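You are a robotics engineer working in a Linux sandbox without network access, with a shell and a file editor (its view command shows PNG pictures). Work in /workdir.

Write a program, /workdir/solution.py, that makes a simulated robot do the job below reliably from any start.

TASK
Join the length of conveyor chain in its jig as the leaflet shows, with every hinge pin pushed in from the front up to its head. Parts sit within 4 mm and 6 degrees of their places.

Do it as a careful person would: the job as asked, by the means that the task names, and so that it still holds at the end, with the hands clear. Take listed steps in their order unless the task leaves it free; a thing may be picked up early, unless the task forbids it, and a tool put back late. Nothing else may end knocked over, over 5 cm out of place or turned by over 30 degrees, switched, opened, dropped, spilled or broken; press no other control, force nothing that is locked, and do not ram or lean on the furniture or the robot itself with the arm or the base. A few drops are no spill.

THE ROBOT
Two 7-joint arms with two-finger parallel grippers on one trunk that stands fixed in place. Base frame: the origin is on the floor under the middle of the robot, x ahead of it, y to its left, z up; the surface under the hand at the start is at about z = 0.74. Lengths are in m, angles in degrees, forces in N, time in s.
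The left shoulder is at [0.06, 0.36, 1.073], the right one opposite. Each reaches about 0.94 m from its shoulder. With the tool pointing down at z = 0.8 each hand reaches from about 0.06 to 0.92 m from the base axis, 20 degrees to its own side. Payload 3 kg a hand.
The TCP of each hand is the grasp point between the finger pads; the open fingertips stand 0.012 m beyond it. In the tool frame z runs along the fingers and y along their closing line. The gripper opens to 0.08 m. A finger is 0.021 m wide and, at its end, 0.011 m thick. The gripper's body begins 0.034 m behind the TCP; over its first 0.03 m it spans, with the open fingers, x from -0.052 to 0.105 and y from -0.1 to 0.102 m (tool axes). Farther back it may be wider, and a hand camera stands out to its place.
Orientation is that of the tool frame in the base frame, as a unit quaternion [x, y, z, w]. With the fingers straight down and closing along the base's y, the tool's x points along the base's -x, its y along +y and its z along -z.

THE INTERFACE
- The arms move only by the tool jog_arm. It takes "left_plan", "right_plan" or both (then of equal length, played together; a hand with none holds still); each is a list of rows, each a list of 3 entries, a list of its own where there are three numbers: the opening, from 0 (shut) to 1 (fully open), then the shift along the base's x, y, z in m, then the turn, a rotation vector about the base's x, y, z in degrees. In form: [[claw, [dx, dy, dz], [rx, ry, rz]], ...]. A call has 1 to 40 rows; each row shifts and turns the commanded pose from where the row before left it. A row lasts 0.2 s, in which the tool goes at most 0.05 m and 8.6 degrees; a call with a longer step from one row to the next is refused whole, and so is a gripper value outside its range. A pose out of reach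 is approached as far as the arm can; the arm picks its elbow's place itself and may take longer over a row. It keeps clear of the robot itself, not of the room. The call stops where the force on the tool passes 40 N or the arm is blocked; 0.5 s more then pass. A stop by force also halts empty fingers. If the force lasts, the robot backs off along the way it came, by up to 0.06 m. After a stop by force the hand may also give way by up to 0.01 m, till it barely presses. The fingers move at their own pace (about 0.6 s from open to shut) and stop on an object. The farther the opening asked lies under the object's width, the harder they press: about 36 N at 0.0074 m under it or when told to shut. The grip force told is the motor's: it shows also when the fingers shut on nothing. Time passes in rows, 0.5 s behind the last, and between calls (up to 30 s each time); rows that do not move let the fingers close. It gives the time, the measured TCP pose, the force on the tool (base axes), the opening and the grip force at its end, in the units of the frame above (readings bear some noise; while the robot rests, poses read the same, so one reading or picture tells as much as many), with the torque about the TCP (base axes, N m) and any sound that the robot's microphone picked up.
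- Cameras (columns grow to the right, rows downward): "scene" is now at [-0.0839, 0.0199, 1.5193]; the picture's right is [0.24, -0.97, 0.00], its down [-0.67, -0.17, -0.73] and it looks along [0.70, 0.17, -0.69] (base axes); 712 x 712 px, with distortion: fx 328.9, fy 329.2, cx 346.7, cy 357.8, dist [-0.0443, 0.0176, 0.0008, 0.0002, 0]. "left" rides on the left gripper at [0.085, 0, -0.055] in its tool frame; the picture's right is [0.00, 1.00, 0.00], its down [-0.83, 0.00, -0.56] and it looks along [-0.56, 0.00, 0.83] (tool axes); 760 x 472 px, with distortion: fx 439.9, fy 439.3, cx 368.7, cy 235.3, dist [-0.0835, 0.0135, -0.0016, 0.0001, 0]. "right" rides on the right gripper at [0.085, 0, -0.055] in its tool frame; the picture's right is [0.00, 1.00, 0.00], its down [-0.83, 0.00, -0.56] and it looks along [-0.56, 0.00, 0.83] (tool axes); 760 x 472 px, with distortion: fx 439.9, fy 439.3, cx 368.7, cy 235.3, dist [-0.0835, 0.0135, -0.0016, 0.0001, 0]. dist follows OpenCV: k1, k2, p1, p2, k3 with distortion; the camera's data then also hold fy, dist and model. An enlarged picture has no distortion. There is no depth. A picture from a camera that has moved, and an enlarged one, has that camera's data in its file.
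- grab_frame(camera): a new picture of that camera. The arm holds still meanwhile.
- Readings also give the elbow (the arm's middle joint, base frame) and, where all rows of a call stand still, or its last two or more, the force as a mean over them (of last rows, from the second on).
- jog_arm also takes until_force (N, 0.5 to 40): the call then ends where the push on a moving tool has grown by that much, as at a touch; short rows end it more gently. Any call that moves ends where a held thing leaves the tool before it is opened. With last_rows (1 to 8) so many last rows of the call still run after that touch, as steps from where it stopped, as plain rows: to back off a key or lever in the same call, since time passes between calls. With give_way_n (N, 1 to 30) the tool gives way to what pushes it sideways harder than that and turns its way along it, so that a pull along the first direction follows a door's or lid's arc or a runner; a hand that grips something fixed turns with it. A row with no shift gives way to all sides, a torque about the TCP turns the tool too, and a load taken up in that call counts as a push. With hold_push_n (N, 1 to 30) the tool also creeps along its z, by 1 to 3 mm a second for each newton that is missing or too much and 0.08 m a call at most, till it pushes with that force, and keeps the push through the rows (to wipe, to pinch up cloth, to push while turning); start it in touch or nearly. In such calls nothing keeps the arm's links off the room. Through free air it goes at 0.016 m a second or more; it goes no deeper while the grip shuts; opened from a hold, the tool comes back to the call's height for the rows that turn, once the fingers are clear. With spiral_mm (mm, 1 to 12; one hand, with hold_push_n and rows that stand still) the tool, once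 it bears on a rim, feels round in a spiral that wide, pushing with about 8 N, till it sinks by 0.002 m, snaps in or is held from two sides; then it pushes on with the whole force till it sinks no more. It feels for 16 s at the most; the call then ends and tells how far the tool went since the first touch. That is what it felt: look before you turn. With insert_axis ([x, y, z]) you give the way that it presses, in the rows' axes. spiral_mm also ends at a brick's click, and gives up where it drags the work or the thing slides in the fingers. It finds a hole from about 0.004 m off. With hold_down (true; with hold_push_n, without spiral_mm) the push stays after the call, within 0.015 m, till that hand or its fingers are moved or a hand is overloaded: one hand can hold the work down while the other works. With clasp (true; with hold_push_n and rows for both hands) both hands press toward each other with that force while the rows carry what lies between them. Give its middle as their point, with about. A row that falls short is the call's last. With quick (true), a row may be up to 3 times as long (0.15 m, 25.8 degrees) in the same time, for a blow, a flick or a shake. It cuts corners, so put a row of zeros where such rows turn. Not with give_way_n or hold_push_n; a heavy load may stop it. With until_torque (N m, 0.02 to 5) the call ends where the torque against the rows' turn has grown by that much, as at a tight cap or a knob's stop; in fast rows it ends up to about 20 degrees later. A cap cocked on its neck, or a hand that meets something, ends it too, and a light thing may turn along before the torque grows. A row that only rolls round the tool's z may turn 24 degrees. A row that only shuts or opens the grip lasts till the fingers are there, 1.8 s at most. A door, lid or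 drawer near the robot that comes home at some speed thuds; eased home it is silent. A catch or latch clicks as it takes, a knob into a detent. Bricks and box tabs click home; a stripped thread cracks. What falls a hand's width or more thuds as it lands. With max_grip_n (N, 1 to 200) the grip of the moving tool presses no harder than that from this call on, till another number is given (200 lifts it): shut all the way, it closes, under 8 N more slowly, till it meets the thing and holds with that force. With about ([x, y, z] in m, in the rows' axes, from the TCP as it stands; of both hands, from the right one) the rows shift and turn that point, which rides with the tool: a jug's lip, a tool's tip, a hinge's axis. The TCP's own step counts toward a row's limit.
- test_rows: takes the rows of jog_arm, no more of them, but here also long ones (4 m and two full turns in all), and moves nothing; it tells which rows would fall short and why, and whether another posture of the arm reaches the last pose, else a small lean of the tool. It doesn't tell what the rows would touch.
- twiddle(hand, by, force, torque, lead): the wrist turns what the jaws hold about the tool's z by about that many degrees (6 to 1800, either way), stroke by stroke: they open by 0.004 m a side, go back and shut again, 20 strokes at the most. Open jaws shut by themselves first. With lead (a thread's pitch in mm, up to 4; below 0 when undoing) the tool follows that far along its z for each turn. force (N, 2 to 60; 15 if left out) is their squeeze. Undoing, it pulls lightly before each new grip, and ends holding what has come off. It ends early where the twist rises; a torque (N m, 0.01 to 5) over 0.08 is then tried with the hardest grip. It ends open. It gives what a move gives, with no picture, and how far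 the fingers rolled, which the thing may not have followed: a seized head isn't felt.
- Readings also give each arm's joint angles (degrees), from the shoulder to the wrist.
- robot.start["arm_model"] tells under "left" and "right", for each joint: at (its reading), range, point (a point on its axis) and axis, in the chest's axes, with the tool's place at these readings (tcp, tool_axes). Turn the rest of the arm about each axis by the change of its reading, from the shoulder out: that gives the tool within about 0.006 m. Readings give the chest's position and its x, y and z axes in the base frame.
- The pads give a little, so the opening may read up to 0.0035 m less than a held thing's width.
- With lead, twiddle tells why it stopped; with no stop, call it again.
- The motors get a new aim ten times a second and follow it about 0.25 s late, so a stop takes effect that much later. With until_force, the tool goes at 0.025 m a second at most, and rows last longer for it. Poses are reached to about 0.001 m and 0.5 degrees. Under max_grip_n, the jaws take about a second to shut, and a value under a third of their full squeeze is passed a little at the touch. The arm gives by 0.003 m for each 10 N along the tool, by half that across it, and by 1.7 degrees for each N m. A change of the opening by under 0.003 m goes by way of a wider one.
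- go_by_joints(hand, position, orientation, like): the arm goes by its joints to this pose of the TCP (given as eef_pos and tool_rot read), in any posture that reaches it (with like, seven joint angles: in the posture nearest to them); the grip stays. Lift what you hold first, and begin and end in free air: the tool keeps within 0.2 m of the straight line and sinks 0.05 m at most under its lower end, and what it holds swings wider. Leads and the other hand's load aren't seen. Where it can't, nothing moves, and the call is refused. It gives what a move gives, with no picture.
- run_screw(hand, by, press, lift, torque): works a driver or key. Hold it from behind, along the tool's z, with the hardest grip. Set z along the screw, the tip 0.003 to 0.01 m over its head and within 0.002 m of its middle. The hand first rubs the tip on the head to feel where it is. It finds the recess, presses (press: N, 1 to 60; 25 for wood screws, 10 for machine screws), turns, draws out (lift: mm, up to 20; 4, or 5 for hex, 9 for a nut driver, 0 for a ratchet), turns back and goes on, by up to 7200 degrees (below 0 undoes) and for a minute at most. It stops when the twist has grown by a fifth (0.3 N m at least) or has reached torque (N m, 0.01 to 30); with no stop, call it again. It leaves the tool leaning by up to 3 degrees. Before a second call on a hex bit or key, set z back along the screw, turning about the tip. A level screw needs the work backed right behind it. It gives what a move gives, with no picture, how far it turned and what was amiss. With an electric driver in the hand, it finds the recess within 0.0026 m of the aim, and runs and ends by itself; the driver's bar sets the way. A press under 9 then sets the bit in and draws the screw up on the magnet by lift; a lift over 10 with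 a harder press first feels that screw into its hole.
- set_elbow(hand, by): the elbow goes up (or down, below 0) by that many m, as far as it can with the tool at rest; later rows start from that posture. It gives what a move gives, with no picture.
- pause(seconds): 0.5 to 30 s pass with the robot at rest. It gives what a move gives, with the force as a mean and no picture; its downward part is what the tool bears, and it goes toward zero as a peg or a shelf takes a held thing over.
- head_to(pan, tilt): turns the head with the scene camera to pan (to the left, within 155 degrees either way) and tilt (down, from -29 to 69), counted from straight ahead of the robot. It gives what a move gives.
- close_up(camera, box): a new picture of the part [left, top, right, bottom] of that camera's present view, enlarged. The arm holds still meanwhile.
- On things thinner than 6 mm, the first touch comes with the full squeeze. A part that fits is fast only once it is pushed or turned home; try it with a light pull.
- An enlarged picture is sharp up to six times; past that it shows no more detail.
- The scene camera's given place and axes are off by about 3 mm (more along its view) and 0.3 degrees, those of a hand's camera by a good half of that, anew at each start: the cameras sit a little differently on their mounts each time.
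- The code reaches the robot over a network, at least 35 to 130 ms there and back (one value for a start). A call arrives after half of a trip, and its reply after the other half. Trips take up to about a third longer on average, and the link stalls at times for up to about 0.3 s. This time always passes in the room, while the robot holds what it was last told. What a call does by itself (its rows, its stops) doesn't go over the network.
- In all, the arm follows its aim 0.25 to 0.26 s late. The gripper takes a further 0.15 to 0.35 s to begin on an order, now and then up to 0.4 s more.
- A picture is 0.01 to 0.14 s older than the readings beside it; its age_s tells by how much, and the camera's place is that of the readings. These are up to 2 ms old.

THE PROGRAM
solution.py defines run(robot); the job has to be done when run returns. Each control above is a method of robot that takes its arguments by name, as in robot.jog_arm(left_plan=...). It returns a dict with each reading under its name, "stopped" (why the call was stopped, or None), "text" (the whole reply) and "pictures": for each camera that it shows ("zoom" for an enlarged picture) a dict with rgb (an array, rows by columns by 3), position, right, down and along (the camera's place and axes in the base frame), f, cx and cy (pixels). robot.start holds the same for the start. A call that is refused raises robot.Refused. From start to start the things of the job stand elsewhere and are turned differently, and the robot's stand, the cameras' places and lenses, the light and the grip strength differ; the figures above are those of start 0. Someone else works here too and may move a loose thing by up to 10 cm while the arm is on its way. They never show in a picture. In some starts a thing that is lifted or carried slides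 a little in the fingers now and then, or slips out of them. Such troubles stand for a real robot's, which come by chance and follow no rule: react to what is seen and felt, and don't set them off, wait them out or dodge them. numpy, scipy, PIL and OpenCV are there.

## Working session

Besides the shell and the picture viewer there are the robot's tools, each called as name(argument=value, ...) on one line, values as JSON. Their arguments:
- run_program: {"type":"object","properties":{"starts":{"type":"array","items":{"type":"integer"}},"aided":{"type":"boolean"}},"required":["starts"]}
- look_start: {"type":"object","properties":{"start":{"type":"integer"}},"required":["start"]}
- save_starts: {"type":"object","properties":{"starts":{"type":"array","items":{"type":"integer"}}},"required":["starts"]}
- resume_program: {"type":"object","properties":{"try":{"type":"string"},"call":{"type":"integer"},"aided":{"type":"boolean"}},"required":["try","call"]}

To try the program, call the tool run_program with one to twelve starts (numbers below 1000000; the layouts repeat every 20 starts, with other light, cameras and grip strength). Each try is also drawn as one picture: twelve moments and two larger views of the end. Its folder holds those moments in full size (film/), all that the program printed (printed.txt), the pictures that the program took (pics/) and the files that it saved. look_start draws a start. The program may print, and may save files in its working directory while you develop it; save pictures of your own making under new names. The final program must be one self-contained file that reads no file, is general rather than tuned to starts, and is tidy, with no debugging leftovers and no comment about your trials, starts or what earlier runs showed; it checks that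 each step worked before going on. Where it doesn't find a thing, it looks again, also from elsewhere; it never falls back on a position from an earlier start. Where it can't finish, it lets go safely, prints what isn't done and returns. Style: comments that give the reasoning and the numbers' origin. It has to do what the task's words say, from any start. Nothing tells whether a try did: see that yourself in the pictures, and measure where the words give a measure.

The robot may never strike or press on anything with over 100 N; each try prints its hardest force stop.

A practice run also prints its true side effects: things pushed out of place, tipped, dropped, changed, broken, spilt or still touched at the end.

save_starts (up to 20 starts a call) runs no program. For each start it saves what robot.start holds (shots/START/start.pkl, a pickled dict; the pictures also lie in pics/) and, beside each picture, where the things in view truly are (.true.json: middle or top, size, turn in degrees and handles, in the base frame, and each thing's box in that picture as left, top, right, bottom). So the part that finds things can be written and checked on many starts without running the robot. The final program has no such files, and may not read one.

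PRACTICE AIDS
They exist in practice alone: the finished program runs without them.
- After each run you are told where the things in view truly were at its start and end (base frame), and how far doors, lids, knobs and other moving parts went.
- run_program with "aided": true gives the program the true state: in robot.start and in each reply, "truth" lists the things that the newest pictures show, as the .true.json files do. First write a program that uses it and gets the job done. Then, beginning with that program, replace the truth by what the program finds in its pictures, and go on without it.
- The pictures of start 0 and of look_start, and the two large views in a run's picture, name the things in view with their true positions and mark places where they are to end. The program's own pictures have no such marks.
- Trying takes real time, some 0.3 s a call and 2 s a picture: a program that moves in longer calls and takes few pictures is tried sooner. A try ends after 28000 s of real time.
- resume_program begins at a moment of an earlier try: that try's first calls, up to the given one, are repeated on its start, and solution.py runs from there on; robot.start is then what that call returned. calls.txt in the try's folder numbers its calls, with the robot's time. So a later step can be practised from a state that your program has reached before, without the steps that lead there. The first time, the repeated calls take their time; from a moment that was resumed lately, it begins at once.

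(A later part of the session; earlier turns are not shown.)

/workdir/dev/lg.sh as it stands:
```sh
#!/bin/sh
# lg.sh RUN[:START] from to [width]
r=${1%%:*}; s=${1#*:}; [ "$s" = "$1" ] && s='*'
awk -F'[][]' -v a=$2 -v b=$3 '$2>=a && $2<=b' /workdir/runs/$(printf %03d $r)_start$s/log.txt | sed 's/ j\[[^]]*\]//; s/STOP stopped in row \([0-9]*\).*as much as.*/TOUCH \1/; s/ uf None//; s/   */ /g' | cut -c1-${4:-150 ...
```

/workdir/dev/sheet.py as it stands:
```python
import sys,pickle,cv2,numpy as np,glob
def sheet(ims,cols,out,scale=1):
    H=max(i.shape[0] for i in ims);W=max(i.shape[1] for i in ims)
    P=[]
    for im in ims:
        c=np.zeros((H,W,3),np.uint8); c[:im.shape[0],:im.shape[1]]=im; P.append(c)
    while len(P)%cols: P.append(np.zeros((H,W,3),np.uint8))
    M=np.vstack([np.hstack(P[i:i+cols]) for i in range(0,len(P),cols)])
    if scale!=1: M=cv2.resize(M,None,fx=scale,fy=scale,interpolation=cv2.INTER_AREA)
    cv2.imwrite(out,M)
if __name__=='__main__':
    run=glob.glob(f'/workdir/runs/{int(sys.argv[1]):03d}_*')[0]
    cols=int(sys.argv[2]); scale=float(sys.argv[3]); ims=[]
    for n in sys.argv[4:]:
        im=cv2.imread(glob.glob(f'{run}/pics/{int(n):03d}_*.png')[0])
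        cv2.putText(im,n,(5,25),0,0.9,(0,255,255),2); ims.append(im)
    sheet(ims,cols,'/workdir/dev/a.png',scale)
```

```bash
cd /workdir && dev/lg.sh 28:112 425 470 190; echo; dev/lg.sh 28:113 155 222 190
```

```text
[425] t895 r rows 1 d[0. 0. 0.] -> [ 359.7 -728.1 770.7] F[0.9 0.8 0.3] w9.5 
[425] THREAD_PIN 6
[426] t899 r rows 15 d[ 81.5 248.7 67. ] -> [ 440.6 -479.2 837.8] F[ 0.4 -0.2 -0.3] w9.5 
[427] see_held fit red match 0.99 off [ 0.24 0.1 -0.17 0.8 0. -0.2 ]
[427] held [ 0.24 -0.1 0.05 1.06 -0.02 -0.49]
[427] see_jig fit yellow match 0.87 off [ 0.43 -1.01 0. -0. -0. 0.1 ]
[427] see_link fit blue match 0.63 off [-0.18 0.07 -0.78 -0.12 -0.17 0.41]
[427] see_link best_fit blue match 0.66 off [-0.04 -0.12 -0.27 -0.14 -0.03 0.01]
[427] link 5 at [-2.61 -0.32 -0.17 0.31] 
[427] see_link fit white match 0.79 off [-1.23 0.62 0.16 -0.06 0.01 -0.15]
[427] link 6 at [-3.19 0.49 0.6 0.03] 
[427] gaps {0: 0.0, 1: -0.9, 2: -0.2, 3: -0.7, 4: -0.6, 5: -0.3, 6: -0.6, 7: -0.8}
[428] t903 r rows 8 d[-44.2 45.9 -27.1] -> [ 397. -433.2 812. ] F[ 0. 0.4 -0.2] w21.6 
[429] t904 r rows 1 d[0. 0. 0.] -> [ 396.9 -433.2 811.9] F[ 0.4 -0.1 0.2] w0.0 
[429] DROPPED red [245. -94. 33.]
[429] TROUBLE in thread_pin the right arm stopped: lost
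[429] RECOVER
[430] t906 r rows 9 d[ 20.2 -24.5 41. ] -> [ 416.4 -458.2 850.8] F[ 0.2 0.1 -0.1] w0.0 
[431] see_jig fit yellow match 0.94 off [-0.39 0.4 0. -0. -0. 0.02]
[431] see_link fit blue match 0.64 off [ 0.3 0.03 0.85 0.13 -0.24 -0.5 ]
[431] see_link best_fit blue match 0.68 off [ 0.12 -0.01 0.48 0.05 -0.19 0.12]
[431] link 5 at [-2.19 -0.31 1.17 -0.07] 
[431] see_link fit white match 0.85 off [ 0.41 -0.78 0.16 -0.01 0.01 0.14]
[431] link 6 at [-2.78 -0.3 0.75 0.17] 
[431] see_link fit white match 0.76 off [-0.6 -0.06 0.18 0.01 -0.07 0.03]
[431] link 7 at [-3.38 -0.23 0.54 0.23] 
[431] gaps {0: 0.0, 1: -0.9, 2: -0.2, 3: -0.7, 4: -0.6, 5: -0.3, 6: -0.6, 7: -0.6}
[431] see_head fit red match 0.38 off [ 0.33 0.15 -0. -0. -0. -0.08]
[431] head -37.9
[431] SURVEY
[432] t910 r rows 8 d[ 48.1 -13.2 221.3] -> [ 463.5 -471.6 1074.4] F[ 0.5 -0.2 0.4] w0.0 
[433] t915 r SWING -> [ 111.2 -777. 1072.6] like [-83, 10, 0, 115, 0, 60, 0] 
[434] noted [('r', 423, -459, 744, -135, 0.89)]
[435] noted [('r', 423, -459, 744, -135, 0.9)]
[436] t921 r SWING -> [ 452. -510.6 1073. ] like [-21, 10, 0, 115, 0, 60, -156] 
[437] t926 r rows 18 d[ -63.5 24.6 -221.2] -> [ 386.9 -486.4 852.7] F[0.3 0.2 0. ] w0.0 
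[438] see_jig fit yellow match 0.88 off [ 0.07 0.43 0. -0. -0. -0.08]
[438] see_link fit white match 0.88 off [ 0.25 -0.08 0.16 -0.07 0.08 -0.01]
[438] link 6 at [-2.53 -0.38 0.91 0.16] 
[438] see_link fit white match 0.89 off [ 0.16 -0.07 0.2 -0. -0.02 -0.02]
[438] link 7 at [-3.22 -0.3 0.74 0.2 ] 
[438] gaps {0: 0.0, 1: -0.9, 2: -0.2, 3: -0.7, 4: -0.6, 5: -0.3, 6: -0.6, 7: -0.7}
[438] ADD_PIN 6
[438] SEAT_PIN 6
[439] t927 r rows 4 d[28.4 28.2 -0. ] -> [ 415.1 -458.7 852.1] F[-0.3 0.8 0.4] w0.0 
[440] see_jig fit yellow match 0.94 off [-0.32 -0.28 0. -0. -0. 0.04]
[440] see_link fit blue match 0.67 off [-0.03 0.04 0.12 0.17 -0.22 0.01]
[440] see_link best_fit blue match 0.69 off [ 0.06 0.03 0.03 0.09 -0.12 0.02]
[440] link 5 at [-2.16 -0.24 1.32 -0.03] 
[440] see_link fit white match 0.96 off [-0.1 0.12 -0.15 -0.06 -0.04 0.02]
[440] link 6 at [-2.64 -0.26 0.77 0.17] 
[440] see_link fit white match 0.77 off [-0.15 0.07 -0. -0.06 -0.12 -0.14]
[440] link 7 at [-3.38 -0.23 0.74 0.06] 
[440] gaps {0: 0.0, 1: -0.9, 2: -0.2, 3: -0.7, 4: -0.6, 5: -0.3, 6: -0.5, 7: -0.7}
[440] see_head fit red match 0.40 off [-0.46 -0.2 0. -0. -0. -0.01]
[440] head -39.1
[440] PRESS_PIN 6 12
[441] t932 r rows 11 d[-14.4 18.2 -50.3] -> [ 400.8 -440.6 801.9] F[-0.2 -0.4 0.2] w0.0 
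[442] t934 r rows 6 d[ 0. 0. -15.] uf 4 -> [ 401.8 -440.4 787.1] F[-0.2 -0.5 0.2] w0.0 
[443] t935 r rows 1 d[0. 0. 0.] -> [ 401.6 -440.4 787.2] F[-0.1 -0.4 0. ] w0.0 
[444] t943 r rows 40 d[ 27.7 -27.8 -0. ] uf 12 -> [ 430.2 -468.8 787.1] F[0. 0.4 0.7] w0.0 
[445] t946 r rows 10 d[ 6.9 -7. -0. ] uf 12 -> [ 437. -475.7 786.9] F[ 0.7 -0.7 0. ] w0.0 
[446] t947 r rows 3 d[-4.2 4.3 0. ] -> [ 432. -471.5 786.9] F[-1. 0.2 0. ] w0.0 
[447] t950 r rows 10 d[-16.1 12.3 65.3] -> [ 416.9 -457.7 852.4] F[ 0.1 0. -0.3] w0.0 
[448] see_jig fit yellow match 0.92 off [ 0.15 -0.35 0. -0. -0. 0.04]
[448] see_link fit blue match 0.69 off [-0.16 -0.2 0.31 0.09 -0.18 0.09]
[448] see_link best_fit blue match 0.73 off [-0.08 0.07 -0.7 0.06 0.05 -0.09]
[448] link 5 at [-2.41 -0.37 0.93 -0.03] 
[448] see_link fit white match 0.92 off [-0.13 -0.12 0.2 -0.05 -0.02 0.02]
[448] link 6 at [-2.76 -0.38 0.97 0.19] 
[448] see_link fit white match 0.76 off [-0.09 -0.09 0.18 -0.04 -0.21 0.06]
[448] link 7 at [-3.47 -0.32 0.92 0.12] 
[448] gaps {0: 0.0, 1: -0.9, 2: -0.2, 3: -0.7, 4: -0.6, 5: -0.3, 6: -0.4, 7: -0.7}
[448] see_head fit red match 0.38 off [ 0.4 -0.03 -0. -0. -0. -0.09]
[448] head -37.9
[448] PRESS_PIN 6 18
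[449] t955 r rows 11 d[-13.8 17.5 -50.4] -> [ 402.9 -441. 802.2] F[-0.4 -0.5 0.5] w0.0 
[450] t957 r rows 6 d[ 0. 0. -15.] uf 4 -> [ 403.2 -440.4 787.1] F[-1.6 0.4 0.1] w0.0 
[451] t958 r rows 1 d[0. 0. 0.] -> [ 403.1 -440.3 787.1] F[ 0.3 -0.3 -0.6] w0.0 
[452] t966 r rows 40 d[ 28.2 -28.2 -0. ] uf 18 -> [ 430.5 -469.5 787. ] F[-0.7 -0.1 0.4] w0.0 
[453] t968 r rows 8 d[ 5.6 -5.6 -0. ] uf 18 -> [ 436.1 -475.4 786.9] F[-0.9 -0.1 1.2] w0.0 
[454] t970 r rows 3 d[-4.2 4.2 0. ] -> [ 432. -471. 786.5] F[-0.4 0.1 0.1] w0.0 
[455] t972 r rows 10 d[-15.8 12.1 65.4] -> [ 416.1 -458.4 852.3] F[ 0.8 -0.8 0.5] w0.0 
[456] see_jig fit yellow match 0.94 off [-0.23 0.2 0. -0. -0. -0.03]
[456] see_link fit blue match 0.70 off [ 0.21 0. 0.36 0.08 -0.22 -0.01]
[456] see_link best_fit blue match 0.70 off [ 0.06 0. 0.16 0.03 -0.11 0.04]
[456] link 5 at [-2.13 -0.36 1.45 -0.01] 
[456] see_link fit white match 0.97 off [ 0.12 0.06 -0.05 -0.06 -0.04 -0.02]
[456] link 6 at [-2.64 -0.32 0.93 0.16] 
[456] see_link fit white match 0.74 off [ 0.07 0.05 -0.08 -0.07 -0.13 -0.04]
[456] see_link best_fit white match 0.78 off [ 0.14 0.06 -0.32 0.1 0.01 0.03]
[456] link 7 at [-3.25 -0.21 0.51 0.11] 
[456] gaps {0: 0.0, 1: -0.9, 2: -0.2, 3: -0.7, 4: -0.6, 5: -0.3, 6: -0.5, 7: -0.6}
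[456] see_head fit red match 0.40 off [-0.56 -0.28 0. -0. -0. 0. ]
[456] head -38.4
[456] PRESS_PIN 6 28
[457] t978 r rows 11 d[-13.9 17.9 -50.2] -> [ 402.5 -440.1 802.1] F[-0.1 0.1 0.3] w0.0 
[458] t980 r rows 6 d[ 0. 0. -15.] uf 4 -> [ 401.2 -440.8 786.7] F[-1.1 -0.1 0.3] w0.0 
[459] t981 r rows 1 d[0. 0. 0.] -> [ 401.4 -440.7 786.9] F[0.4 0.6 0.3] w0.0 
[460] t989 r rows 40 d[ 27.9 -28. -0. ] uf 28 -> [ 429.7 -469.4 786.4] F[-0.7 0. -0.1] w0.0 
[461] t992 r rows 9 d[ 6.3 -6.3 -0. ] uf 28 -> [ 436. -474.8 787.1] F[-0.3 -0.2 0. ] w0.0 
[462] t993 r rows 3 d[-4.2 4.3 0. ] -> [ 432.1 -470.8 787.3] F[ 0.3 0.1 -0.2] w0.0 
[463] t996 r rows 10 d[-16. 12.1 65.2] -> [ 415.9 -458.4 852.5] F[0.1 0.5 0.3] w0.0 
[464] see_jig fit yellow match 0.94 off [ 0.08 -0.21 0. -0. -0. 0.02]
[464] see_link fit blue match 0.68 off [-0.04 0.06 0.04 0.08 -0.2 0.05]
[464] see_link best_fit blue match 0.68 off [ 0.04 0.01 0.01 0.04 -0.09 0.01]
[464] link 5 at [-2.13 -0.29 1.51 0.05] 
[464] see_link fit white match 0.93 off [ 0.01 0.06 -0.13 -0.1 -0.03 0.03]
[464] link 6 at [-2.63 -0.26 0.79 0.19] 
[464] see_link fit white match 0.77 off [-0.05 0.03 0.08 -0.05 -0.16 0.01]
[464] link 7 at [-3.3 -0.18 0.6 0.12] 
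[464] gaps {0: 0.0, 1: -0.9, 2: -0.2, 3: -0.7, 4: -0.6, 5: -0.3, 6: -0.5, 7: -0.7}
[464] see_head fit red match 0.42 off [-0.38 -0.88 0. -0. -0. 0.02]
[464] head -39.28
[464] TROUBLE in seat_pin the pin does not go home
[464] RECOVER
[465] see_jig fit yellow match 0.93 off [-0.01 0. 0. -0. -0. -0. ]
[465] see_link fit blue match 0.69 off [ 0.02 0. 0.01 0.09 -0.22 0.04]
[465] see_link best_fit blue match 0.71 off [-0.03 0.06 -0.81 0.04 -0.07 -0.18]
[465] link 5 at [-2.13 -0.23 0.71 -0.09] 
[465] see_link fit white match 0.93 off [ 0.04 0.02 -0.05 -0.06 -0.03 -0. ]
[465] link 6 at [-2.59 -0.24 0.75 0.19] 
[465] see_link fit white match 0.75 off [-0.02 -0.01 0.06 -0.07 -0.19 -0. ]
[465] see_link best_fit white match 0.76 off [ 0.08 0.04 -0.18 0.06 -0. 0.02]
[465] link 7 at [-3.24 -0.15 0.48 0.14] 
[465] gaps {0: 0.0, 1: -0.9, 2: -0.2, 3: -0.7, 4: -0.6, 5: -0.3, 6: -0.5, 7: -0.7}
[465] see_head fit red match 0.43 off [-0.42 -0.94 0. -0. -0. 0.01]
[465] head -39.84
[465] SURVEY
[466] t1003 r rows 8 d[ 48.1 -13.2 221.3] -> [ 462.9 -471.3 1074.1] F[ 0.6 -0.3 0.8] w0.0 
[467] t1006 r SWING -> [ 111.2 -776.6 1072.9] like [-83, 10, 0, 115, 0, 60, 0] 
[468] noted [('r', 423, -459, 744, -135, 0.89)]
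[469] noted [('r', 423, -459, 744, -135, 0.9)]
[470] t1012 r SWING -> [ 452.4 -510.4 1073.2] like [-21, 10, 0, 115, 0, 60, -156] 

[155] t334 l rows 1 d[0. 0. 0.] -> [ 618.8 -110.4 770.9] F[0. 0.2 0. ] w9.7 
[155] THREAD_PIN 1
[156] t338 l rows 16 d[-119.2 280.5 66.5] -> [501.3 169.9 837.2] F[-0.6 0.4 -0.7] w9.7 
[157] see_held fit red match 0.97 off [-0.19 0.93 -0.33 1. -0. 0.65]
[157] held [-0.19 1.1 -0.11 1.24 0.35 0.91]
[157] see_jig fit yellow match 0.85 off [-0.13 0.26 0. -0. -0. -0.11]
[157] see_link fit white match 0.73 off [ 0.56 0.1 0.01 -0.06 0.12 -0.07]
[157] see_link best_fit white match 0.73 off [-0.02 -0.01 -0.02 -0.03 0.07 -0.01]
[157] link 0 at [ 1.07 0.08 0.14 -0.56] 
[157] see_link fit blue match 0.74 off [ 0.28 -0.13 -0.41 0.03 -0.07 -0.14]
[157] see_link best_fit blue match 0.77 off [ 0.04 -0.12 -0.17 -0.06 0. -0.01]
[157] link 1 at [ 1.24 -0.32 -0.41 -0.46] 
[157] gaps {0: 0.0, 1: 0.2}
[158] t342 l rows 6 d[-64.6 0.6 -13.3] -> [435.9 170.5 824.2] F[-0.3 -0.3 -0.3] w21.6 
[159] t344 l rows 1 d[0. 0. 0.] -> [435.8 170.5 824.3] F[-0.5 -0.5 -0.2] w0.2 
[159] DROPPED red [ 49. -94. 46.]
[159] TROUBLE in thread_pin the left arm stopped: lost
[159] RECOVER
[160] t346 l rows 9 d[33. 0.4 27.6] -> [468.4 171.6 852.6] F[ 0.2 -0.2 -0.1] w0.2 
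[161] see_jig fit yellow match 0.86 off [-0.01 0.22 0. -0. -0. -0. ]
[161] see_link fit white match 0.84 off [ 0.06 -0.33 0.36 0.03 0.14 0.19]
[161] link 0 at [ 1.12 -0.25 0.51 -0.36] 
[161] see_link fit blue match 0.72 off [-0.03 0.14 0.58 0.24 0.59 0.29]
[161] see_link best_fit blue match 0.75 off [-0. -0.06 0.28 -0.06 -0.02 -0. ]
[161] link 1 at [ 1.22 -0.24 0.45 -0.18] 
[161] gaps {0: 0.0, 1: 0.1}
[161] head None
[161] SURVEY
[162] t349 l rows 7 d[ 0. 0. 221.] -> [ 468.6 169.9 1073.1] F[ 0.7 0.6 -0.5] w0.2 
[163] t353 l SWING -> [ 270.1 723.4 1073.4] like [-60, 10, 0, 115, 0, 60, 0] 
[164] noted [('w', 631, 249, 750, -3, 0.75), ('b', 848, 282, 761, -30, 0.7), ('w', 415, 453, 749, -74, 0.67), ('w', 474, 339, 750, 70, 0.59)]
[165] noted [('r', 651, -229, 763, -90, 0.9), ('r', 651, -200, 763, -90, 0.9), ('r', 651, -169, 763, -90, 0.9), ('r', 651, -289, 763, -90, 0.89), ('r', 651, -140, 763, -90, 0.89), ('r', 651,
[165] SEARCH
[166] t359 l SWING -> [ 445.3 192.7 1073.2] like [23, 10, 0, 115, 0, 60, -157] 
[167] t362 l rows 12 d[ -29.2 12.8 -126.2] -> [416. 206.2 947.5] F[ 0.1 0.2 -0.3] w0.2 
[168] noted [('r', 468, 171, 744, -111, 0.78), ('w', 476, 340, 750, 71, 0.74)]
[169] t364 l rows 5 d[-40.1 -70. 0. ] -> [375.6 136.2 946.5] F[-0.8 -0.5 0. ] w0.2 
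[170] noted [('r', 470, 174, 744, -116, 0.78), ('w', 476, 339, 750, 71, 0.65)]
[170] tumbled white (array([435., 179., 748.]), 'z axis', array([-0.01, -0.01, 1. ]), np.float64(0.62))
[171] t392 l rows 9 d[ 92.1 35.7 -95. ] -> [467. 171.4 850.7] F[ 0.5 -0.8 0.7] w0.2 
[172] see_jig fit yellow match 0.87 off [ 0.05 0.1 0. -0. 0. -0.04]
[172] see_link fit white match 0.85 off [ 0.01 -0.06 0.16 0.08 0.05 -0.06]
[172] link 0 at [ 1.13 -0.31 0.66 -0.43] 
[172] see_link fit blue match 0.65 off [-0.14 -0.01 0.18 0.17 0.74 -0.04]
[172] see_link best_fit blue match 0.66 off [-0.14 -0.01 0.14 0.23 0.26 0.07]
[172] link 1 at [ 0.94 -0.26 0.78 -0.15] 
[172] gaps {0: 0.0, 1: -0.2}
[172] ADD_PIN 1
[172] plan [ 651. -140. 763.] left cost 1.2 open 17 risk 0.2 reach 79 None
[173] t397 l rows 12 d[ 147.3 -311.3 -13.2] -> [ 614.3 -137.6 837.7] F[-0.6 -0.2 -0.3] w17.0 
[174] noted [('r', 652, -169, 763, -90, 0.96), ('r', 653, -140, 763, -90, 0.96), ('r', 652, -200, 763, -90, 0.91), ('r', 652, -260, 763, -90, 0.8), ('r', 652, -229, 763, -90, 0.79)]
[174] plan [ 653. -140. 763.] left cost 1.2 open 17 risk 0.2 reach 78 None
[175] t399 l rows 3 d[ 1.8 -0.3 0. ] -> [ 616.3 -138.4 838.8] F[-0.3 0.2 -0.1] w17.0 
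[176] t402 l rows 11 d[ 0. 0. -54.7] uf 4 -> [ 617.3 -140.5 783. ] F[-0.9 0.6 -0.8] w17.0 
[177] t404 l rows 5 d[ 0. 0. -12.] uf 6 -> [ 617.1 -139.5 771.1] F[-0.3 0.4 0.1] w17.0 
[178] t405 l rows 1 d[ 0.1 -0.5 0.6] uf 6 -> [ 617.4 -140.7 772.7] F[ 0.5 0.1 -0.3] w17.0 
[179] t406 l rows 1 d[0. 0. 0.] -> [ 617.4 -140.7 772.6] F[-0.2 0.7 0.8] w9.8 
[179] THREAD_PIN 1
[180] t410 l rows 17 d[-118.6 310.7 67.7] -> [499.4 171.2 840.8] F[-0.6 -0.4 0.6] w9.8 
[181] see_held fit red match 0.89 off [-0.26 0.35 -0.17 1.25 -0. 0.68]
[181] held [-0.26 0.21 -0.65 1.32 0.23 0.61]
[181] see_jig fit yellow match 0.85 off [-0.12 -0.12 0. -0. -0. 0.06]
[181] see_link fit white match 0.74 off [-0. 0.38 -0.09 -0.14 0.03 0.17]
[181] see_link best_fit white match 0.74 off [-0.07 -0.1 -0.27 -0.1 0.07 0.03]
[181] link 0 at [ 1.07 -0.03 0.3 -0.22] 
[181] see_link fit blue match 0.73 off [ 0.32 0.15 -0.53 -0.24 -0.2 -0.3 ]
[181] see_link best_fit blue match 0.74 off [ 0.06 -0.07 -0.24 -0.17 -0.04 -0.04]
[181] link 1 at [ 1.32 -0.18 0.01 -0.49] 
[181] gaps {0: 0.0, 1: 0.2}
[182] t414 l rows 7 d[-63.8 0.4 -27.1] -> [434.4 171.7 813.8] F[ 0.1 0.3 -0.6] w9.8 
[183] t416 l rows 6 d[ 3. -0. -25.] uf 6 -> [437.8 171.8 788.1] F[ 0.1 -0.3 0.1] w9.7 
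[184] t417 l rows 1 d[-0. -0.6 -0.2] uf 6 -> [437.7 171.8 788.1] F[ 0.9 -0.6 -0.2] w9.7 
[185] t418 l rows 1 d[-0. -0.6 -0.2] uf 6 -> [438.1 170. 786.9] F[ 0. 0.3 -0.5] w9.7 
[186] t418 l rows 1 d[0. 0.4 0.5] uf 6 -> [438. 170.2 788.3] F[-0.6 0.6 0.2] w9.7 
[187] t419 l rows 1 d[ 0. 0.3 -0.3] uf 6 -> [438. 171.3 787.9] F[ 0.3 -0.6 0.3] w9.7 
[188] t422 l rows 11 d[10. -0.1 -0. ] uf 2.5 -> [447.2 170.8 787.8] F[-0.7 0.3 0.4] w9.7 
[189] t428 l rows 29 d[44.8 -0.5 -0. ] uf 6 -> [491.9 170.2 787.3] F[ 0.1 0.5 -0.4] w9.7 
[190] t430 l rows 1 d[0. 0. 0.] -> [491.8 170.2 787.3] F[0. 0.2 0.2] w16.6 
[190] PRESS_PIN 1 9
[191] t431 l rows 4 d[-13.4 0.2 -0.9] -> [477.3 171.2 786.3] F[-0.1 0.2 -0.7] w16.6 
[192] t432 l rows 1 d[0. 0. 0.] -> [477.3 171.2 786.2] F[-0.1 -0.4 0.6] w0.0 
[193] t436 l rows 14 d[13.7 -0.1 -0. ] uf 9 -> [485.7 170.1 786. ] F[-1.8 0. -0.2] w0.0 TOUCH 14
[194] t437 l rows 3 d[-6. 0.1 0. ] -> [480.2 170.5 787.2] F[-0.6 0.2 0.3] w0.0 
[194] SEAT_PIN 1
[195] t439 l rows 8 d[-11.6 0.8 65.2] -> [468.1 171.1 851.9] F[ 0.1 -0.1 0.6] w0.0 
[196] see_jig fit yellow match 0.88 off [-0.09 0.04 0. -0. -0. 0.07]
[196] see_link fit white match 0.84 off [ 0.41 -0.22 0.33 0.08 0.11 0.89]
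[196] link 0 at [ 1.48 -0.25 0.63 0.67] 
[196] see_link fit blue match 0.72 off [0.13 0.19 0.28 0.04 0.65 0.63]
[196] see_link best_fit blue match 0.72 off [ 0.02 0. -0.01 0. -0.02 0.02]
[196] link 1 at [1.47 0.01 0.28 0.16] 
[196] gaps {0: 0.0, 1: -0.0}
[196] see_head fit red match 0.03 off [ 0.27 0.31 -0. -0. -0. -0. ]
[196] head -26.4
[196] PRESS_PIN 1 12
[197] t443 l rows 11 d[ -9.8 -1.7 -50.9] -> [458.5 170.6 802.2] F[-1.3 0.5 0.7] w0.0 
[198] t445 l rows 6 d[ 0. 0. -15.] uf 4 -> [458.1 170.5 786.5] F[-0.9 0.7 -0.3] w0.0 
[199] t446 l rows 1 d[0. 0. 0.] -> [458.1 170.6 786.6] F[0.9 0.3 0. ] w0.0 
[200] t454 l rows 37 d[36.4 0.1 -0. ] uf 12 -> [488. 170.1 784.8] F[-0.4 0.1 0. ] w0.0 TOUCH 36
[201] t455 l rows 3 d[-6. -0. 0.] -> [482.4 170. 786.4] F[ 0. -0.4 -0.7] w0.0 
[202] t457 l rows 10 d[-13.9 1.6 65.9] -> [468.4 172.3 851.9] F[ 0.2 -0.5 0.3] w0.0 
[203] see_jig fit yellow match 0.88 off [ 0.22 -0.05 0. -0. -0. 0.01]
[203] see_link fit white match 0.84 off [-0.07 -0. 0.05 0.07 0.08 -0.06]
[203] link 0 at [ 1.41 -0.26 0.69 0.6 ] 
[203] see_link fit blue match 0.72 off [-0.13 -0.05 0.29 0.27 0.62 0.04]
[203] see_link best_fit blue match 0.72 off [ 0.04 0.02 -0.14 0. -0.04 0.01]
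[203] link 1 at [ 1.38 -0.03 0.43 0.21] 
[203] gaps {0: 0.0, 1: -0.0}
[203] see_head fit red match 0.08 off [ 0.03 0.45 -0. -0. -0. 0. ]
[203] head -25.4
[203] PRESS_PIN 1 18
[204] t461 l rows 11 d[ -8.9 -1.9 -50.8] -> [458.7 170.5 800.7] F[-0.4 -0.4 -0.2] w0.0 
[205] t463 l rows 6 d[ 0. 0. -15.] uf 4 -> [459.1 169.8 785.5] F[-0.1 0.6 0.6] w0.0 
[206] t464 l rows 1 d[0. 0. 0.] -> [459.2 169.6 785.7] F[-0.8 -0.7 1.1] w0.0 
[207] t472 l rows 36 d[35.4 0.1 -0. ] uf 18 -> [488.1 169.8 785.4] F[-2.2 0.5 0.6] w0.0 TOUCH 36
[208] t473 l rows 3 d[-6. -0. 0.] -> [483.1 170.9 786.4] F[-0.5 0.9 -0.6] w0.0 
[209] t476 l rows 10 d[-14. 1.8 65.8] -> [468.7 172.3 851.5] F[ 0.2 -0.2 -0.7] w0.0 
[210] see_jig fit yellow match 0.89 off [-0.05 -0.15 0. -0. 0. -0.09]
[210] see_link fit white match 0.89 off [ 0.05 0.05 0.04 0. 0.08 -0.03]
[210] link 0 at [ 1.46 -0.2 0.72 0.57] 
[210] see_link fit blue match 0.74 off [-0. 0.07 0.06 0.24 0.63 -0.02]
[210] see_link best_fit blue match 0.75 off [-0.1 0.03 -0. 0.13 0.24 0.03]
[210] link 1 at [1.27 0.07 0.49 0.22] 
[210] gaps {0: 0.0, 1: -0.2}
[210] see_head fit red match 0.08 off [ 0.11 0.63 -0. -0. -0. 0.01]
[210] head -25.9
[210] PRESS_PIN 1 28
[211] t480 l rows 11 d[ -9.5 -1.6 -50.8] -> [459.4 170.1 801. ] F[-0.1 -0.3 -0.3] w0.0 
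[212] t482 l rows 6 d[ 0. 0. -15.] uf 4 -> [459.8 170.5 785.4] F[ 0.2 1.1 -0.8] w0.0 
[213] t483 l rows 1 d[0. 0. 0.] -> [459.8 170.7 785.5] F[-0.6 -0.2 -0.2] w0.0 
[214] t490 l rows 36 d[35.9 0.1 -0. ] uf 28 -> [488.4 170.4 785.3] F[-18. 2.6 3.9] w0.0 
[215] t492 l rows 3 d[-6. -0. 0.] -> [488.2 171.3 785.5] F[-2.7 -1.4 0. ] w0.0 
[216] t494 l rows 10 d[-20.4 1.6 65.8] -> [468.5 171.4 851.6] F[ 0.6 -0.2 -0.7] w0.0 
[217] see_jig fit yellow match 0.89 off [-0.32 0.17 0. -0. -0. 0.13]
[217] see_link fit white match 0.88 off [-0.13 -0.03 0.04 0.02 0.05 -0.25]
[217] link 0 at [ 1.33 -0.24 0.76 0.32] 
[217] see_link fit blue match 0.76 off [ 0.21 -0.09 0.12 0.25 0.52 0.01]
[217] link 1 at [ 1.48 -0.01 0.61 0.24] 
[217] gaps {0: 0.0, 1: 0.2}
[217] see_head fit red match 0.09 off [ 0.27 -0.89 0. 0. -0. -0.01]
[217] head -25.9
[217] TROUBLE in seat_pin the pin does not go home
[217] RECOVER
[218] see_jig fit yellow match 0.89 off [-0.09 -0.07 0. -0. -0. 0.02]
[218] see_link fit white match 0.84 off [-0.03 0.01 -0.03 0.03 0.1 0. ]
[218] link 0 at [ 1.3 -0.23 0.72 0.33] 
[218] see_link fit blue match 0.79 off [-0.06 -0. 0.04 0.23 0.63 0.03]
[218] link 1 at [ 1.42 -0.02 0.65 0.26] 
[218] gaps {0: 0.0, 1: 0.1}
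[218] see_head fit red match 0.11 off [ 0.1 0.51 -0. 0. -0. 0.01]
[218] head -25.9
[218] SURVEY
[219] t497 l rows 7 d[ 0. 0. 221.] -> [ 466.3 170.2 1073. ] F[-0.2 0.3 -0.9] w0.0 
[220] t501 l SWING -> [ 271. 723. 1072.8] like [-60, 10, 0, 115, 0, 60, 0] 
[221] noted [('w', 630, 249, 750, -3, 0.75), ('b', 848, 282, 761, -30, 0.72), ('w', 415, 453, 749, -74, 0.67), ('w', 474, 339, 750, 70, 0.59)]
[222] noted [('r', 651, -229, 763, -90, 0.92), ('r', 651, -169, 763, -90, 0.9), ('r', 651, -289, 763, -90, 0.89), ('r', 651, -200, 763, -90, 0.89), ('r', 651, -260, 763, -90, 0.88), ('w', 62
[222] SEARCH
```

```bash
cd /workdir && dev/lg.sh 28:101 466 530 220
```

```text
[466] t1088 r rows 11 d[ 0. 0. -53.7] uf 4 -> [ 719.9 -310.2 783.3] F[1. 0.5 1.3] w16.9 
[467] t1090 r rows 5 d[ 0. 0. -12.] uf 6 -> [ 719.6 -310.1 770.5] F[-0.2 -0.3 -0.4] w16.9 
[468] t1091 r rows 1 d[0. 0. 0.] -> [ 719.7 -310.5 770.7] F[-0.2 -0.1 0.8] w9.5 
[468] THREAD_PIN 6
[469] t1094 r rows 14 d[-118.5 232.7 66.7] -> [601.1 -76.7 837.6] F[ 0.9 -0.4 0.6] w21.7 
[470] t1096 r rows 1 d[0. 0. 0.] -> [601.2 -76.8 837.6] F[ 0. -0.8 0. ] w0.2 
[470] DROPPED red [247. -30. 61.]
[470] TROUBLE in thread_pin the right arm stopped: lost
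[470] RECOVER
[471] t1098 r rows 7 d[-32.2 -1.4 13.8] -> [568.5 -79.1 851.7] F[1.1 0.2 0. ] w0.2 
[472] see_jig fit yellow match 0.89 off [-0.04 -0.37 0. -0. -0. 0.09]
[472] see_link fit blue match 0.55 off [-0.48 -0.19 0.57 0.3 -0. -0.08]
[472] see_link best_fit blue match 0.65 off [-0.06 0.03 -0.39 0.05 0.45 0.26]
[472] link 5 at [-2.21 -0.43 0.53 -0.05] 
[472] see_link fit white match 0.68 off [-0. -0.18 -0.15 0.03 -0.04 -0.07]
[472] see_link best_fit white match 0.72 off [ 0.09 0.06 -0.4 0.09 -0.07 0.01]
[472] link 6 at [-1.45 -0.43 0.33 -0.25] 
[472] see_link fit white match 0.76 off [-0.08 -0.29 0.42 0.11 -0.24 -0.21]
[472] link 7 at [-1.2 -0.51 0.86 -0.43] 
[472] gaps {0: 0.0, 1: -0.9, 2: -0.3, 3: -0.7, 4: -0.5, 5: -0.1, 6: 0.8, 7: 0.2}
[472] head None
[472] SURVEY
[473] t1102 r rows 8 d[-36.1 -19.9 221.3] -> [ 534.2 -99.5 1072.4] F[ 0.4 -0.8 -0.1] w0.2 
[474] t1106 r SWING -> [ 329.2 -682. 1072.9] like [-50, 10, 0, 115, 0, 60, 0] 
[475] noted []
[476] noted [('r', 666, -91, 774, -104, 0.96), ('r', 752, -340, 763, -90, 0.9), ('r', 695, -95, 744, -104, 0.87)]
[477] t1112 l SWING -> [ 453.6 -9.9 1072.9] like [43, 10, 0, 115, 0, 60, -137] 
[478] t1117 l rows 18 d[ 115. -108.9 -221.2] -> [ 569.2 -118.6 852.2] F[-0.6 -0.1 -0.9] w68.4 
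[479] see_jig fit yellow match 0.76 off [ 0.88 0.16 0. -0. -0. 0.22]
[479] see_link fit white match 0.77 off [ 0.08 -0.28 0.52 0.09 0.15 0.09]
[479] link 6 at [-1.37 -0.71 0.86 -0.16] 
[479] see_link fit white match 0.83 off [ 0.29 -0.21 0.24 0.15 -0.18 0.08]
[479] link 7 at [-0.91 -0.71 1.1 -0.35] 
[479] gaps {0: 0.0, 1: -0.9, 2: -0.3, 3: -0.7, 4: -0.5, 5: -0.1, 6: 0.8, 7: 0.5}
[479] ADD_PIN 6
[479] plan [ 752. -340. 763.] right cost 0.0 open 17 risk 0.0 reach 139 None
[480] t1120 l rows 9 d[-115.5 108.8 221.3] -> [ 453.1 -11. 1072.7] F[ 0.7 -0.1 0.3] w68.4 
[481] t1123 l SWING -> [ 269.7 724.6 1073.5] like [-60, 10, 0, 115, 0, 60, 0] 
[482] t1128 r SWING -> [ 599.8 -343.6 1073.3] like [2, 10, 0, 115, 0, 60, -178] 
[483] t1133 r rows 19 d[ 118.6 4. -236.5] -> [ 718.4 -340. 836.6] F[-0.2 0.2 0.2] w17.3 
[484] noted [('r', 753, -339, 763, -90, 0.93)]
[484] plan [ 753. -339. 763.] right cost 0.0 open 17 risk 0.0 reach 138 None
[485] t1134 r rows 3 d[ 1.2 0.5 -0. ] -> [ 719.8 -339.9 836.6] F[-0.4 -0.5 -0.2] w17.3 
[486] t1137 r rows 11 d[ -0. -0. -53.6] uf 4 -> [ 719.6 -339.4 783. ] F[ 0.5 -0.5 0.6] w17.3 
[487] t1139 r rows 5 d[ -0. -0. -12.] uf 6 -> [ 719.7 -339.6 770.7] F[ 0.1 -0.8 -0.3] w17.3 
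[488] t1140 r rows 1 d[0. 0. 0.] -> [ 719.6 -339.7 770.7] F[ 0. -1.2 0.4] w9.7 
[488] THREAD_PIN 6
[489] t1143 r rows 14 d[-119.4 261.5 66.8] -> [599. -77.2 836.8] F[-0.1 0.7 0.5] w9.7 
[490] see_held fit red match 0.98 off [-0.14 -0.21 -0.13 1.24 -0. 0.29]
[490] held [-0.14 -0.24 0.34 1.25 0. 0.44]
[490] see_jig fit yellow match 0.86 off [-0.02 0.26 0. -0. -0. -0.11]
[490] see_link fit blue match 0.70 off [ 0.3 0.01 -0.81 -0.06 0.02 0.05]
[490] see_link best_fit blue match 0.69 off [-0.02 -0.05 -0.16 -0.04 -0.02 -0.01]
[490] link 5 at [-1.93 -0.47 -0.44 -0.01] 
[490] see_link fit white match 0.64 off [-0.14 0.97 -0.3 0.21 0.1 -0.1 ]
[490] see_link best_fit white match 0.66 off [-0.03 0.07 0.06 0.17 0.08 0.03]
[490] link 6 at [-1.54 0.33 0.62 -0.24] 
[490] gaps {0: 0.0, 1: -0.9, 2: -0.3, 3: -0.7, 4: -0.5, 5: -0.1, 6: 0.4, 7: 0.5}
[491] t1148 r rows 7 d[-62.6 0.6 -27.3] -> [537.7 -76.8 810. ] F[0.3 0.1 0.1] w9.7 
[492] t1150 r rows 6 d[ 3. -0. -25.] uf 6 -> [541.1 -76.6 785.1] F[-0.9 -0.5 -0.7] w9.7 
[493] t1151 r rows 1 d[-0. -0.3 0.4] uf 6 -> [541.1 -76.6 785.2] F[ 0.1 -0.8 1.1] w9.7 
[494] t1152 r rows 1 d[-0. -0.3 0.3] uf 6 -> [541.1 -77.8 785.2] F[-0.5 0.2 0. ] w9.7 
[495] t1152 r rows 1 d[0. 0.4 0.3] uf 6 -> [541.2 -77.7 785.3] F[-0.8 -0.2 -0.7] w9.7 
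[496] t1153 r rows 1 d[0. 0.4 0.2] uf 6 -> [541. -76.6 786.4] F[-0.5 0.4 -0.2] w9.7 
[497] t1156 r rows 11 d[10. -0.3 -0.4] uf 2.5 -> [550.4 -76.8 786. ] F[0.1 0.4 0.2] w9.7 
[498] t1163 r rows 29 d[44.8 -0.2 0. ] uf 6 -> [594.1 -76.8 786.5] F[-1.1 -0.2 -1.2] w9.7 
[499] t1164 r rows 1 d[0. 0. 0.] -> [594.2 -76.8 786.5] F[ 1.2 0.3 -0.5] w17.1 
[499] PRESS_PIN 6 9
[500] t1166 r rows 4 d[-14.3 0.1 0.1] -> [580. -76.6 786.6] F[-0.7 0.1 -0.4] w17.1 
[501] t1167 r rows 1 d[0. 0. 0.] -> [580.1 -76.6 786.6] F[-0.1 0.1 -0.6] w0.0 
[502] t1170 r rows 15 d[14.3 -0.1 0. ] uf 9 -> [588. -76. 785.8] F[-0.1 0.1 0.6] w0.0 TOUCH 14
[503] t1171 r rows 3 d[-6. 0. -0.] -> [582.3 -76.7 786.4] F[-0.8 -0.3 -0.2] w0.0 
[503] SEAT_PIN 6
[504] t1174 r rows 10 d[-13.3 -1.6 65.9] -> [569. -78. 853.] F[ 0. -0.2 -0.8] w0.0 
[505] see_jig fit yellow match 0.87 off [ 0. -0.29 0. -0. -0. 0.07]
[505] see_link fit blue match 0.60 off [-0.45 0.29 0.66 0.32 0.34 0.31]
[505] see_link best_fit blue match 0.65 off [0.04 0. 0.32 0. 0.05 0.05]
[505] link 5 at [-2.34 -0.18 0.54 0.35] 
[505] see_link fit white match 0.71 off [-0.35 -0.8 0.05 0.02 -0.03 -0.21]
[505] see_link best_fit white match 0.71 off [ 0. -0.01 0.02 -0.01 -0.02 -0.01]
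[505] link 6 at [-1.89 -0.48 0.69 -0.46] 
[505] see_link fit white match 0.76 off [-0.38 0.08 -0.07 0.01 -0.29 0.11]
[505] link 7 at [-1.29 -0.63 1.03 -0.24] 
[505] gaps {0: 0.0, 1: -0.9, 2: -0.3, 3: -0.7, 4: -0.5, 5: -0.1, 6: 0.4, 7: 0.6}
[505] see_head fit red match 0.91 off [ 0.02 0.76 -0. 0. -0. 0. ]
[505] head -0.14
[505] ADD_PIN 7
[505] TROUBLE in plan_pin no pin can be taken
[505] RECOVER
[506] t1178 r rows 4 d[ -0. -40. -0.] -> [ 569.2 -117.4 852.8] F[ 0.1 -0.4 0.4] w0.0 
[507] see_jig fit yellow match 0.77 off [-0.18 -0.19 0. -0. -0. 0.01]
[507] see_link fit white match 0.76 off [ 0.61 0.16 -0.22 -0.04 0.01 0.04]
[507] link 6 at [-1.28 -0.33 0.47 -0.41] 
[507] see_link fit white match 0.85 off [ 0.68 0.15 -0.48 0. -0.13 0.01]
[507] link 7 at [-0.6 -0.49 0.55 -0.22] 
[507] gaps {0: 0.0, 1: -0.9, 2: -0.3, 3: -0.7, 4: -0.5, 5: -0.1, 6: 0.4, 7: 0.7}
[507] head None
[507] SURVEY
[508] t1181 r rows 7 d[-20.7 -9.8 221.3] -> [ 548.4 -128.4 1073.5] F[-0.8 0.5 -0.7] w0.0 
[509] t1185 r SWING -> [ 329.6 -681.9 1072.9] like [-50, 10, 0, 115, 0, 60, 0] 
[510] noted []
[511] noted [('r', 668, -92, 774, -105, 0.94), ('r', 697, -95, 744, -105, 0.86)]
[512] t1190 l SWING -> [ 452.6 -9.8 1073.6] like [43, 10, 0, 115, 0, 60, -137] 
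[513] t1194 l rows 18 d[ 116. -109. -221.9] -> [ 569.6 -117.6 851.3] F[-0.3 0.3 0.7] w68.4 
[514] see_jig fit yellow match 0.75 off [-0.11 -0.53 0. -0. -0. 0.05]
[514] see_link fit white match 0.74 off [-0.54 -0.41 0.36 0.14 0.2 0.08]
[514] see_link best_fit white match 0.74 off [-0.04 0.02 -0.21 0.01 0.02 -0. ]
[514] link 6 at [-1.85 -0.72 0.62 -0.34] 
[514] see_link fit white match 0.82 off [-0.35 -0.42 0.54 0.11 -0.17 -0.01]
[514] link 7 at [-0.95 -0.9 1.1 -0.23] 
[514] gaps {0: 0.0, 1: -0.9, 2: -0.3, 3: -0.7, 4: -0.5, 5: -0.1, 6: 0.4, 7: 0.9}
[514] ADD_PIN 7
[514] TROUBLE in plan_pin no pin can be taken
[514] RECOVER
[515] see_jig fit yellow match 0.75 off [ 0.04 0.06 0. -0. -0. 0. ]
[515] see_link fit white match 0.73 off [ 0. -0.06 0.37 0.1 0.18 0.01]
[515] see_link best_fit white match 0.73 off [-0.04 0.03 -0.25 0.04 0.05 0.01]
[515] link 6 at [-1.9 -0.75 0.73 -0.32] 
[515] see_link fit white match 0.83 off [-0.07 -0.06 0.27 0.07 -0.13 -0.01]
[515] link 7 at [-1.03 -0.96 1.37 -0.24] 
[515] gaps {0: 0.0, 1: -0.9, 2: -0.3, 3: -0.7, 4: -0.5, 5: -0.1, 6: 0.4, 7: 0.9}
[515] head None
[515] SURVEY
[516] t1200 l rows 9 d[-115.5 108.8 221.3] -> [ 454.7 -9.5 1072.1] F[-0.6 -0.6 0.2] w68.4 
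[517] t1204 l SWING -> [ 269.7 724.8 1073.2] like [-60, 10, 0, 115, 0, 60, 0] 
[518] noted []
[519] noted [('r', 668, -92, 774, -105, 0.94), ('r', 697, -95, 744, -105, 0.86)]
[520] t1209 l SWING -> [ 452.7 -10.7 1072.7] like [43, 10, 0, 115, 0, 60, -137] 
[521] t1213 l rows 18 d[ 115.9 -108.1 -221. ] -> [ 567.8 -118.7 851.4] F[-0.3 -1.2 0.1] w68.4 
[522] see_jig fit yellow match 0.75 off [ 0.15 -0.05 0. -0. -0. -0.07]
[522] see_link fit white match 0.73 off [ 0.18 0.01 0.21 0.07 0.18 -0.06]
[522] see_link best_fit white match 0.73 off [-0.02 0.01 0.04 0.05 0.13 0.01]
[522] link 6 at [-1.74 -0.73 0.97 -0.38] 
[522] see_link fit white match 0.85 off [ 0.12 0.08 -0.17 0.07 -0.11 0.07]
[522] link 7 at [-0.9 -0.89 1.2 -0.17] 
[522] gaps {0: 0.0, 1: -0.9, 2: -0.3, 3: -0.7, 4: -0.5, 5: -0.1, 6: 0.4, 7: 0.8}
[522] ADD_PIN 7
[522] plan [668. -92. 774.] right cost 2.2 open 17 risk 158.8 reach 204 None
[523] t1217 l rows 9 d[-115.5 108.8 221.3] -> [ 451.8 -9.9 1075. ] F[ 0.1 0. -0.7] w68.4 
[524] t1220 l SWING -> [ 269.4 724.5 1073.9] like [-60, 10, 0, 115, 0, 60, 0] 
[525] t1224 r SWING -> [ 545.6 -123.8 1073. ] like [26, 10, 0, 115, 0, 60, -139] 
[526] t1229 r rows 19 d[ 87.2 41.6 -232.7] -> [632.9 -83.1 839.4] F[ 0.7 0.1 -0.4] w17.0 
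[527] noted []
[527] TROUBLE in add_pin a part does not lie as it seemed to
[527] RECOVER
[528] t1231 r rows 6 d[-64.2 -36.7 11.4] -> [ 567.7 -120.2 851.3] F[-0.2 -0.5 0.1] w17.0 
[529] see_jig fit yellow match 0.74 off [-0.03 0.23 0. -0. -0. -0.08]
[529] see_link fit white match 0.78 off [ 0.48 0.35 -0.39 0.02 0.05 -0.1 ]
[529] link 6 at [-1.26 -0.39 0.58 -0.48] 
[529] see_link fit white match 0.88 off [ 0.35 0.43 -0.63 0.11 -0.13 0.05]
[529] link 7 at [-0.55 -0.46 0.57 -0.12] 
[529] gaps {0: 0.0, 1: -0.9, 2: -0.3, 3: -0.7, 4: -0.5, 5: -0.1, 6: 0.4, 7: 0.7}
[529] head None
[529] SURVEY
[530] t1234 r rows 7 d[-20.7 -9.8 221.3] -> [ 548. -129.4 1072.3] F[ 0.1 -1.1 -0.6] w17.0 
```

```bash
cd /workdir && cat dev/ov.py; ls runs/028_start101 | head -20; python3 dev/ov.py 28:101 2 0.7 507 527 && cp dev/a.png dev/a1.png; python3 dev/ov.py 28:112 2 0.7 431 440 && cp dev/a.png dev/a2.png;  python3 dev/ov.py 28:113 2 0.7 161 196 && cp dev/a.png dev/a3.png; python3 -c "
from PIL import Image
ims=[Image.open(f'/workdir/dev/a{i}.png') for i in (1,2,3)]
W=max(i.width for i in ims); H=sum(i.height for i in ims)
o=Image.new('RGB',(W,H)); y=0
for i in ims: o.paste(i,(0,y)); y+=i.height
o.save('/workdir/dev/a.png'); print(o.size)"
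```

```text
import sys,glob,cv2,os
sys.path.insert(0,'/workdir/dev')
from sheet import sheet
# ov.py RUN[:START] cols scale callnumbers...   (overlay if there is one, else the raw picture; 12r = raw)
r=sys.argv[1].split(':'); run=glob.glob(f'/workdir/runs/{int(r[0]):03d}_start'+(r[1] if len(r)>1 else '*'))[0]
calls=[int(l.split()[0]) for l in open(run+'/calls.txt') if 'close_up' in l]
zoom=sorted(glob.glob(run+'/pics/*_zoom.png'),key=lambda f:int(os.path.basename(f).split('_')[0]))
raws=dict(zip(calls[::-1],zoom[::-1]))
ims=[]
if os.path.exists('/workdir/dev/a.png'): os.remove('/workdir/dev/a.png')
for n in sys.argv[4:]:
    raw=n.endswith('r'); n=n.rstrip('r')
    fs=([] if raw else sorted(glob.glob(f'{run}/ov_{int(n):03d}[!0-9]*')))[-1:] or [raws[int(n)]]
    im=cv2.imread(fs[0]); cv2.putText(im,n,(5,25),0,0.9,(0,255,255),2); ims.append(im)
sheet(ims,int(sys.argv[2]),'/workdir/dev/a.png',float(sys.argv[3]))
calls.txt
film
film.png
log.txt
ov_016.jpg
ov_017.jpg
ov_020.jpg
ov_029.jpg
ov_030.jpg
ov_033.jpg
ov_035.jpg
ov_037.jpg
ov_040.jpg
ov_041.jpg
ov_044.jpg
ov_046.jpg
ov_048.jpg
ov_058.jpg
ov_059.jpg
ov_062.jpg
(1064, 993)
```

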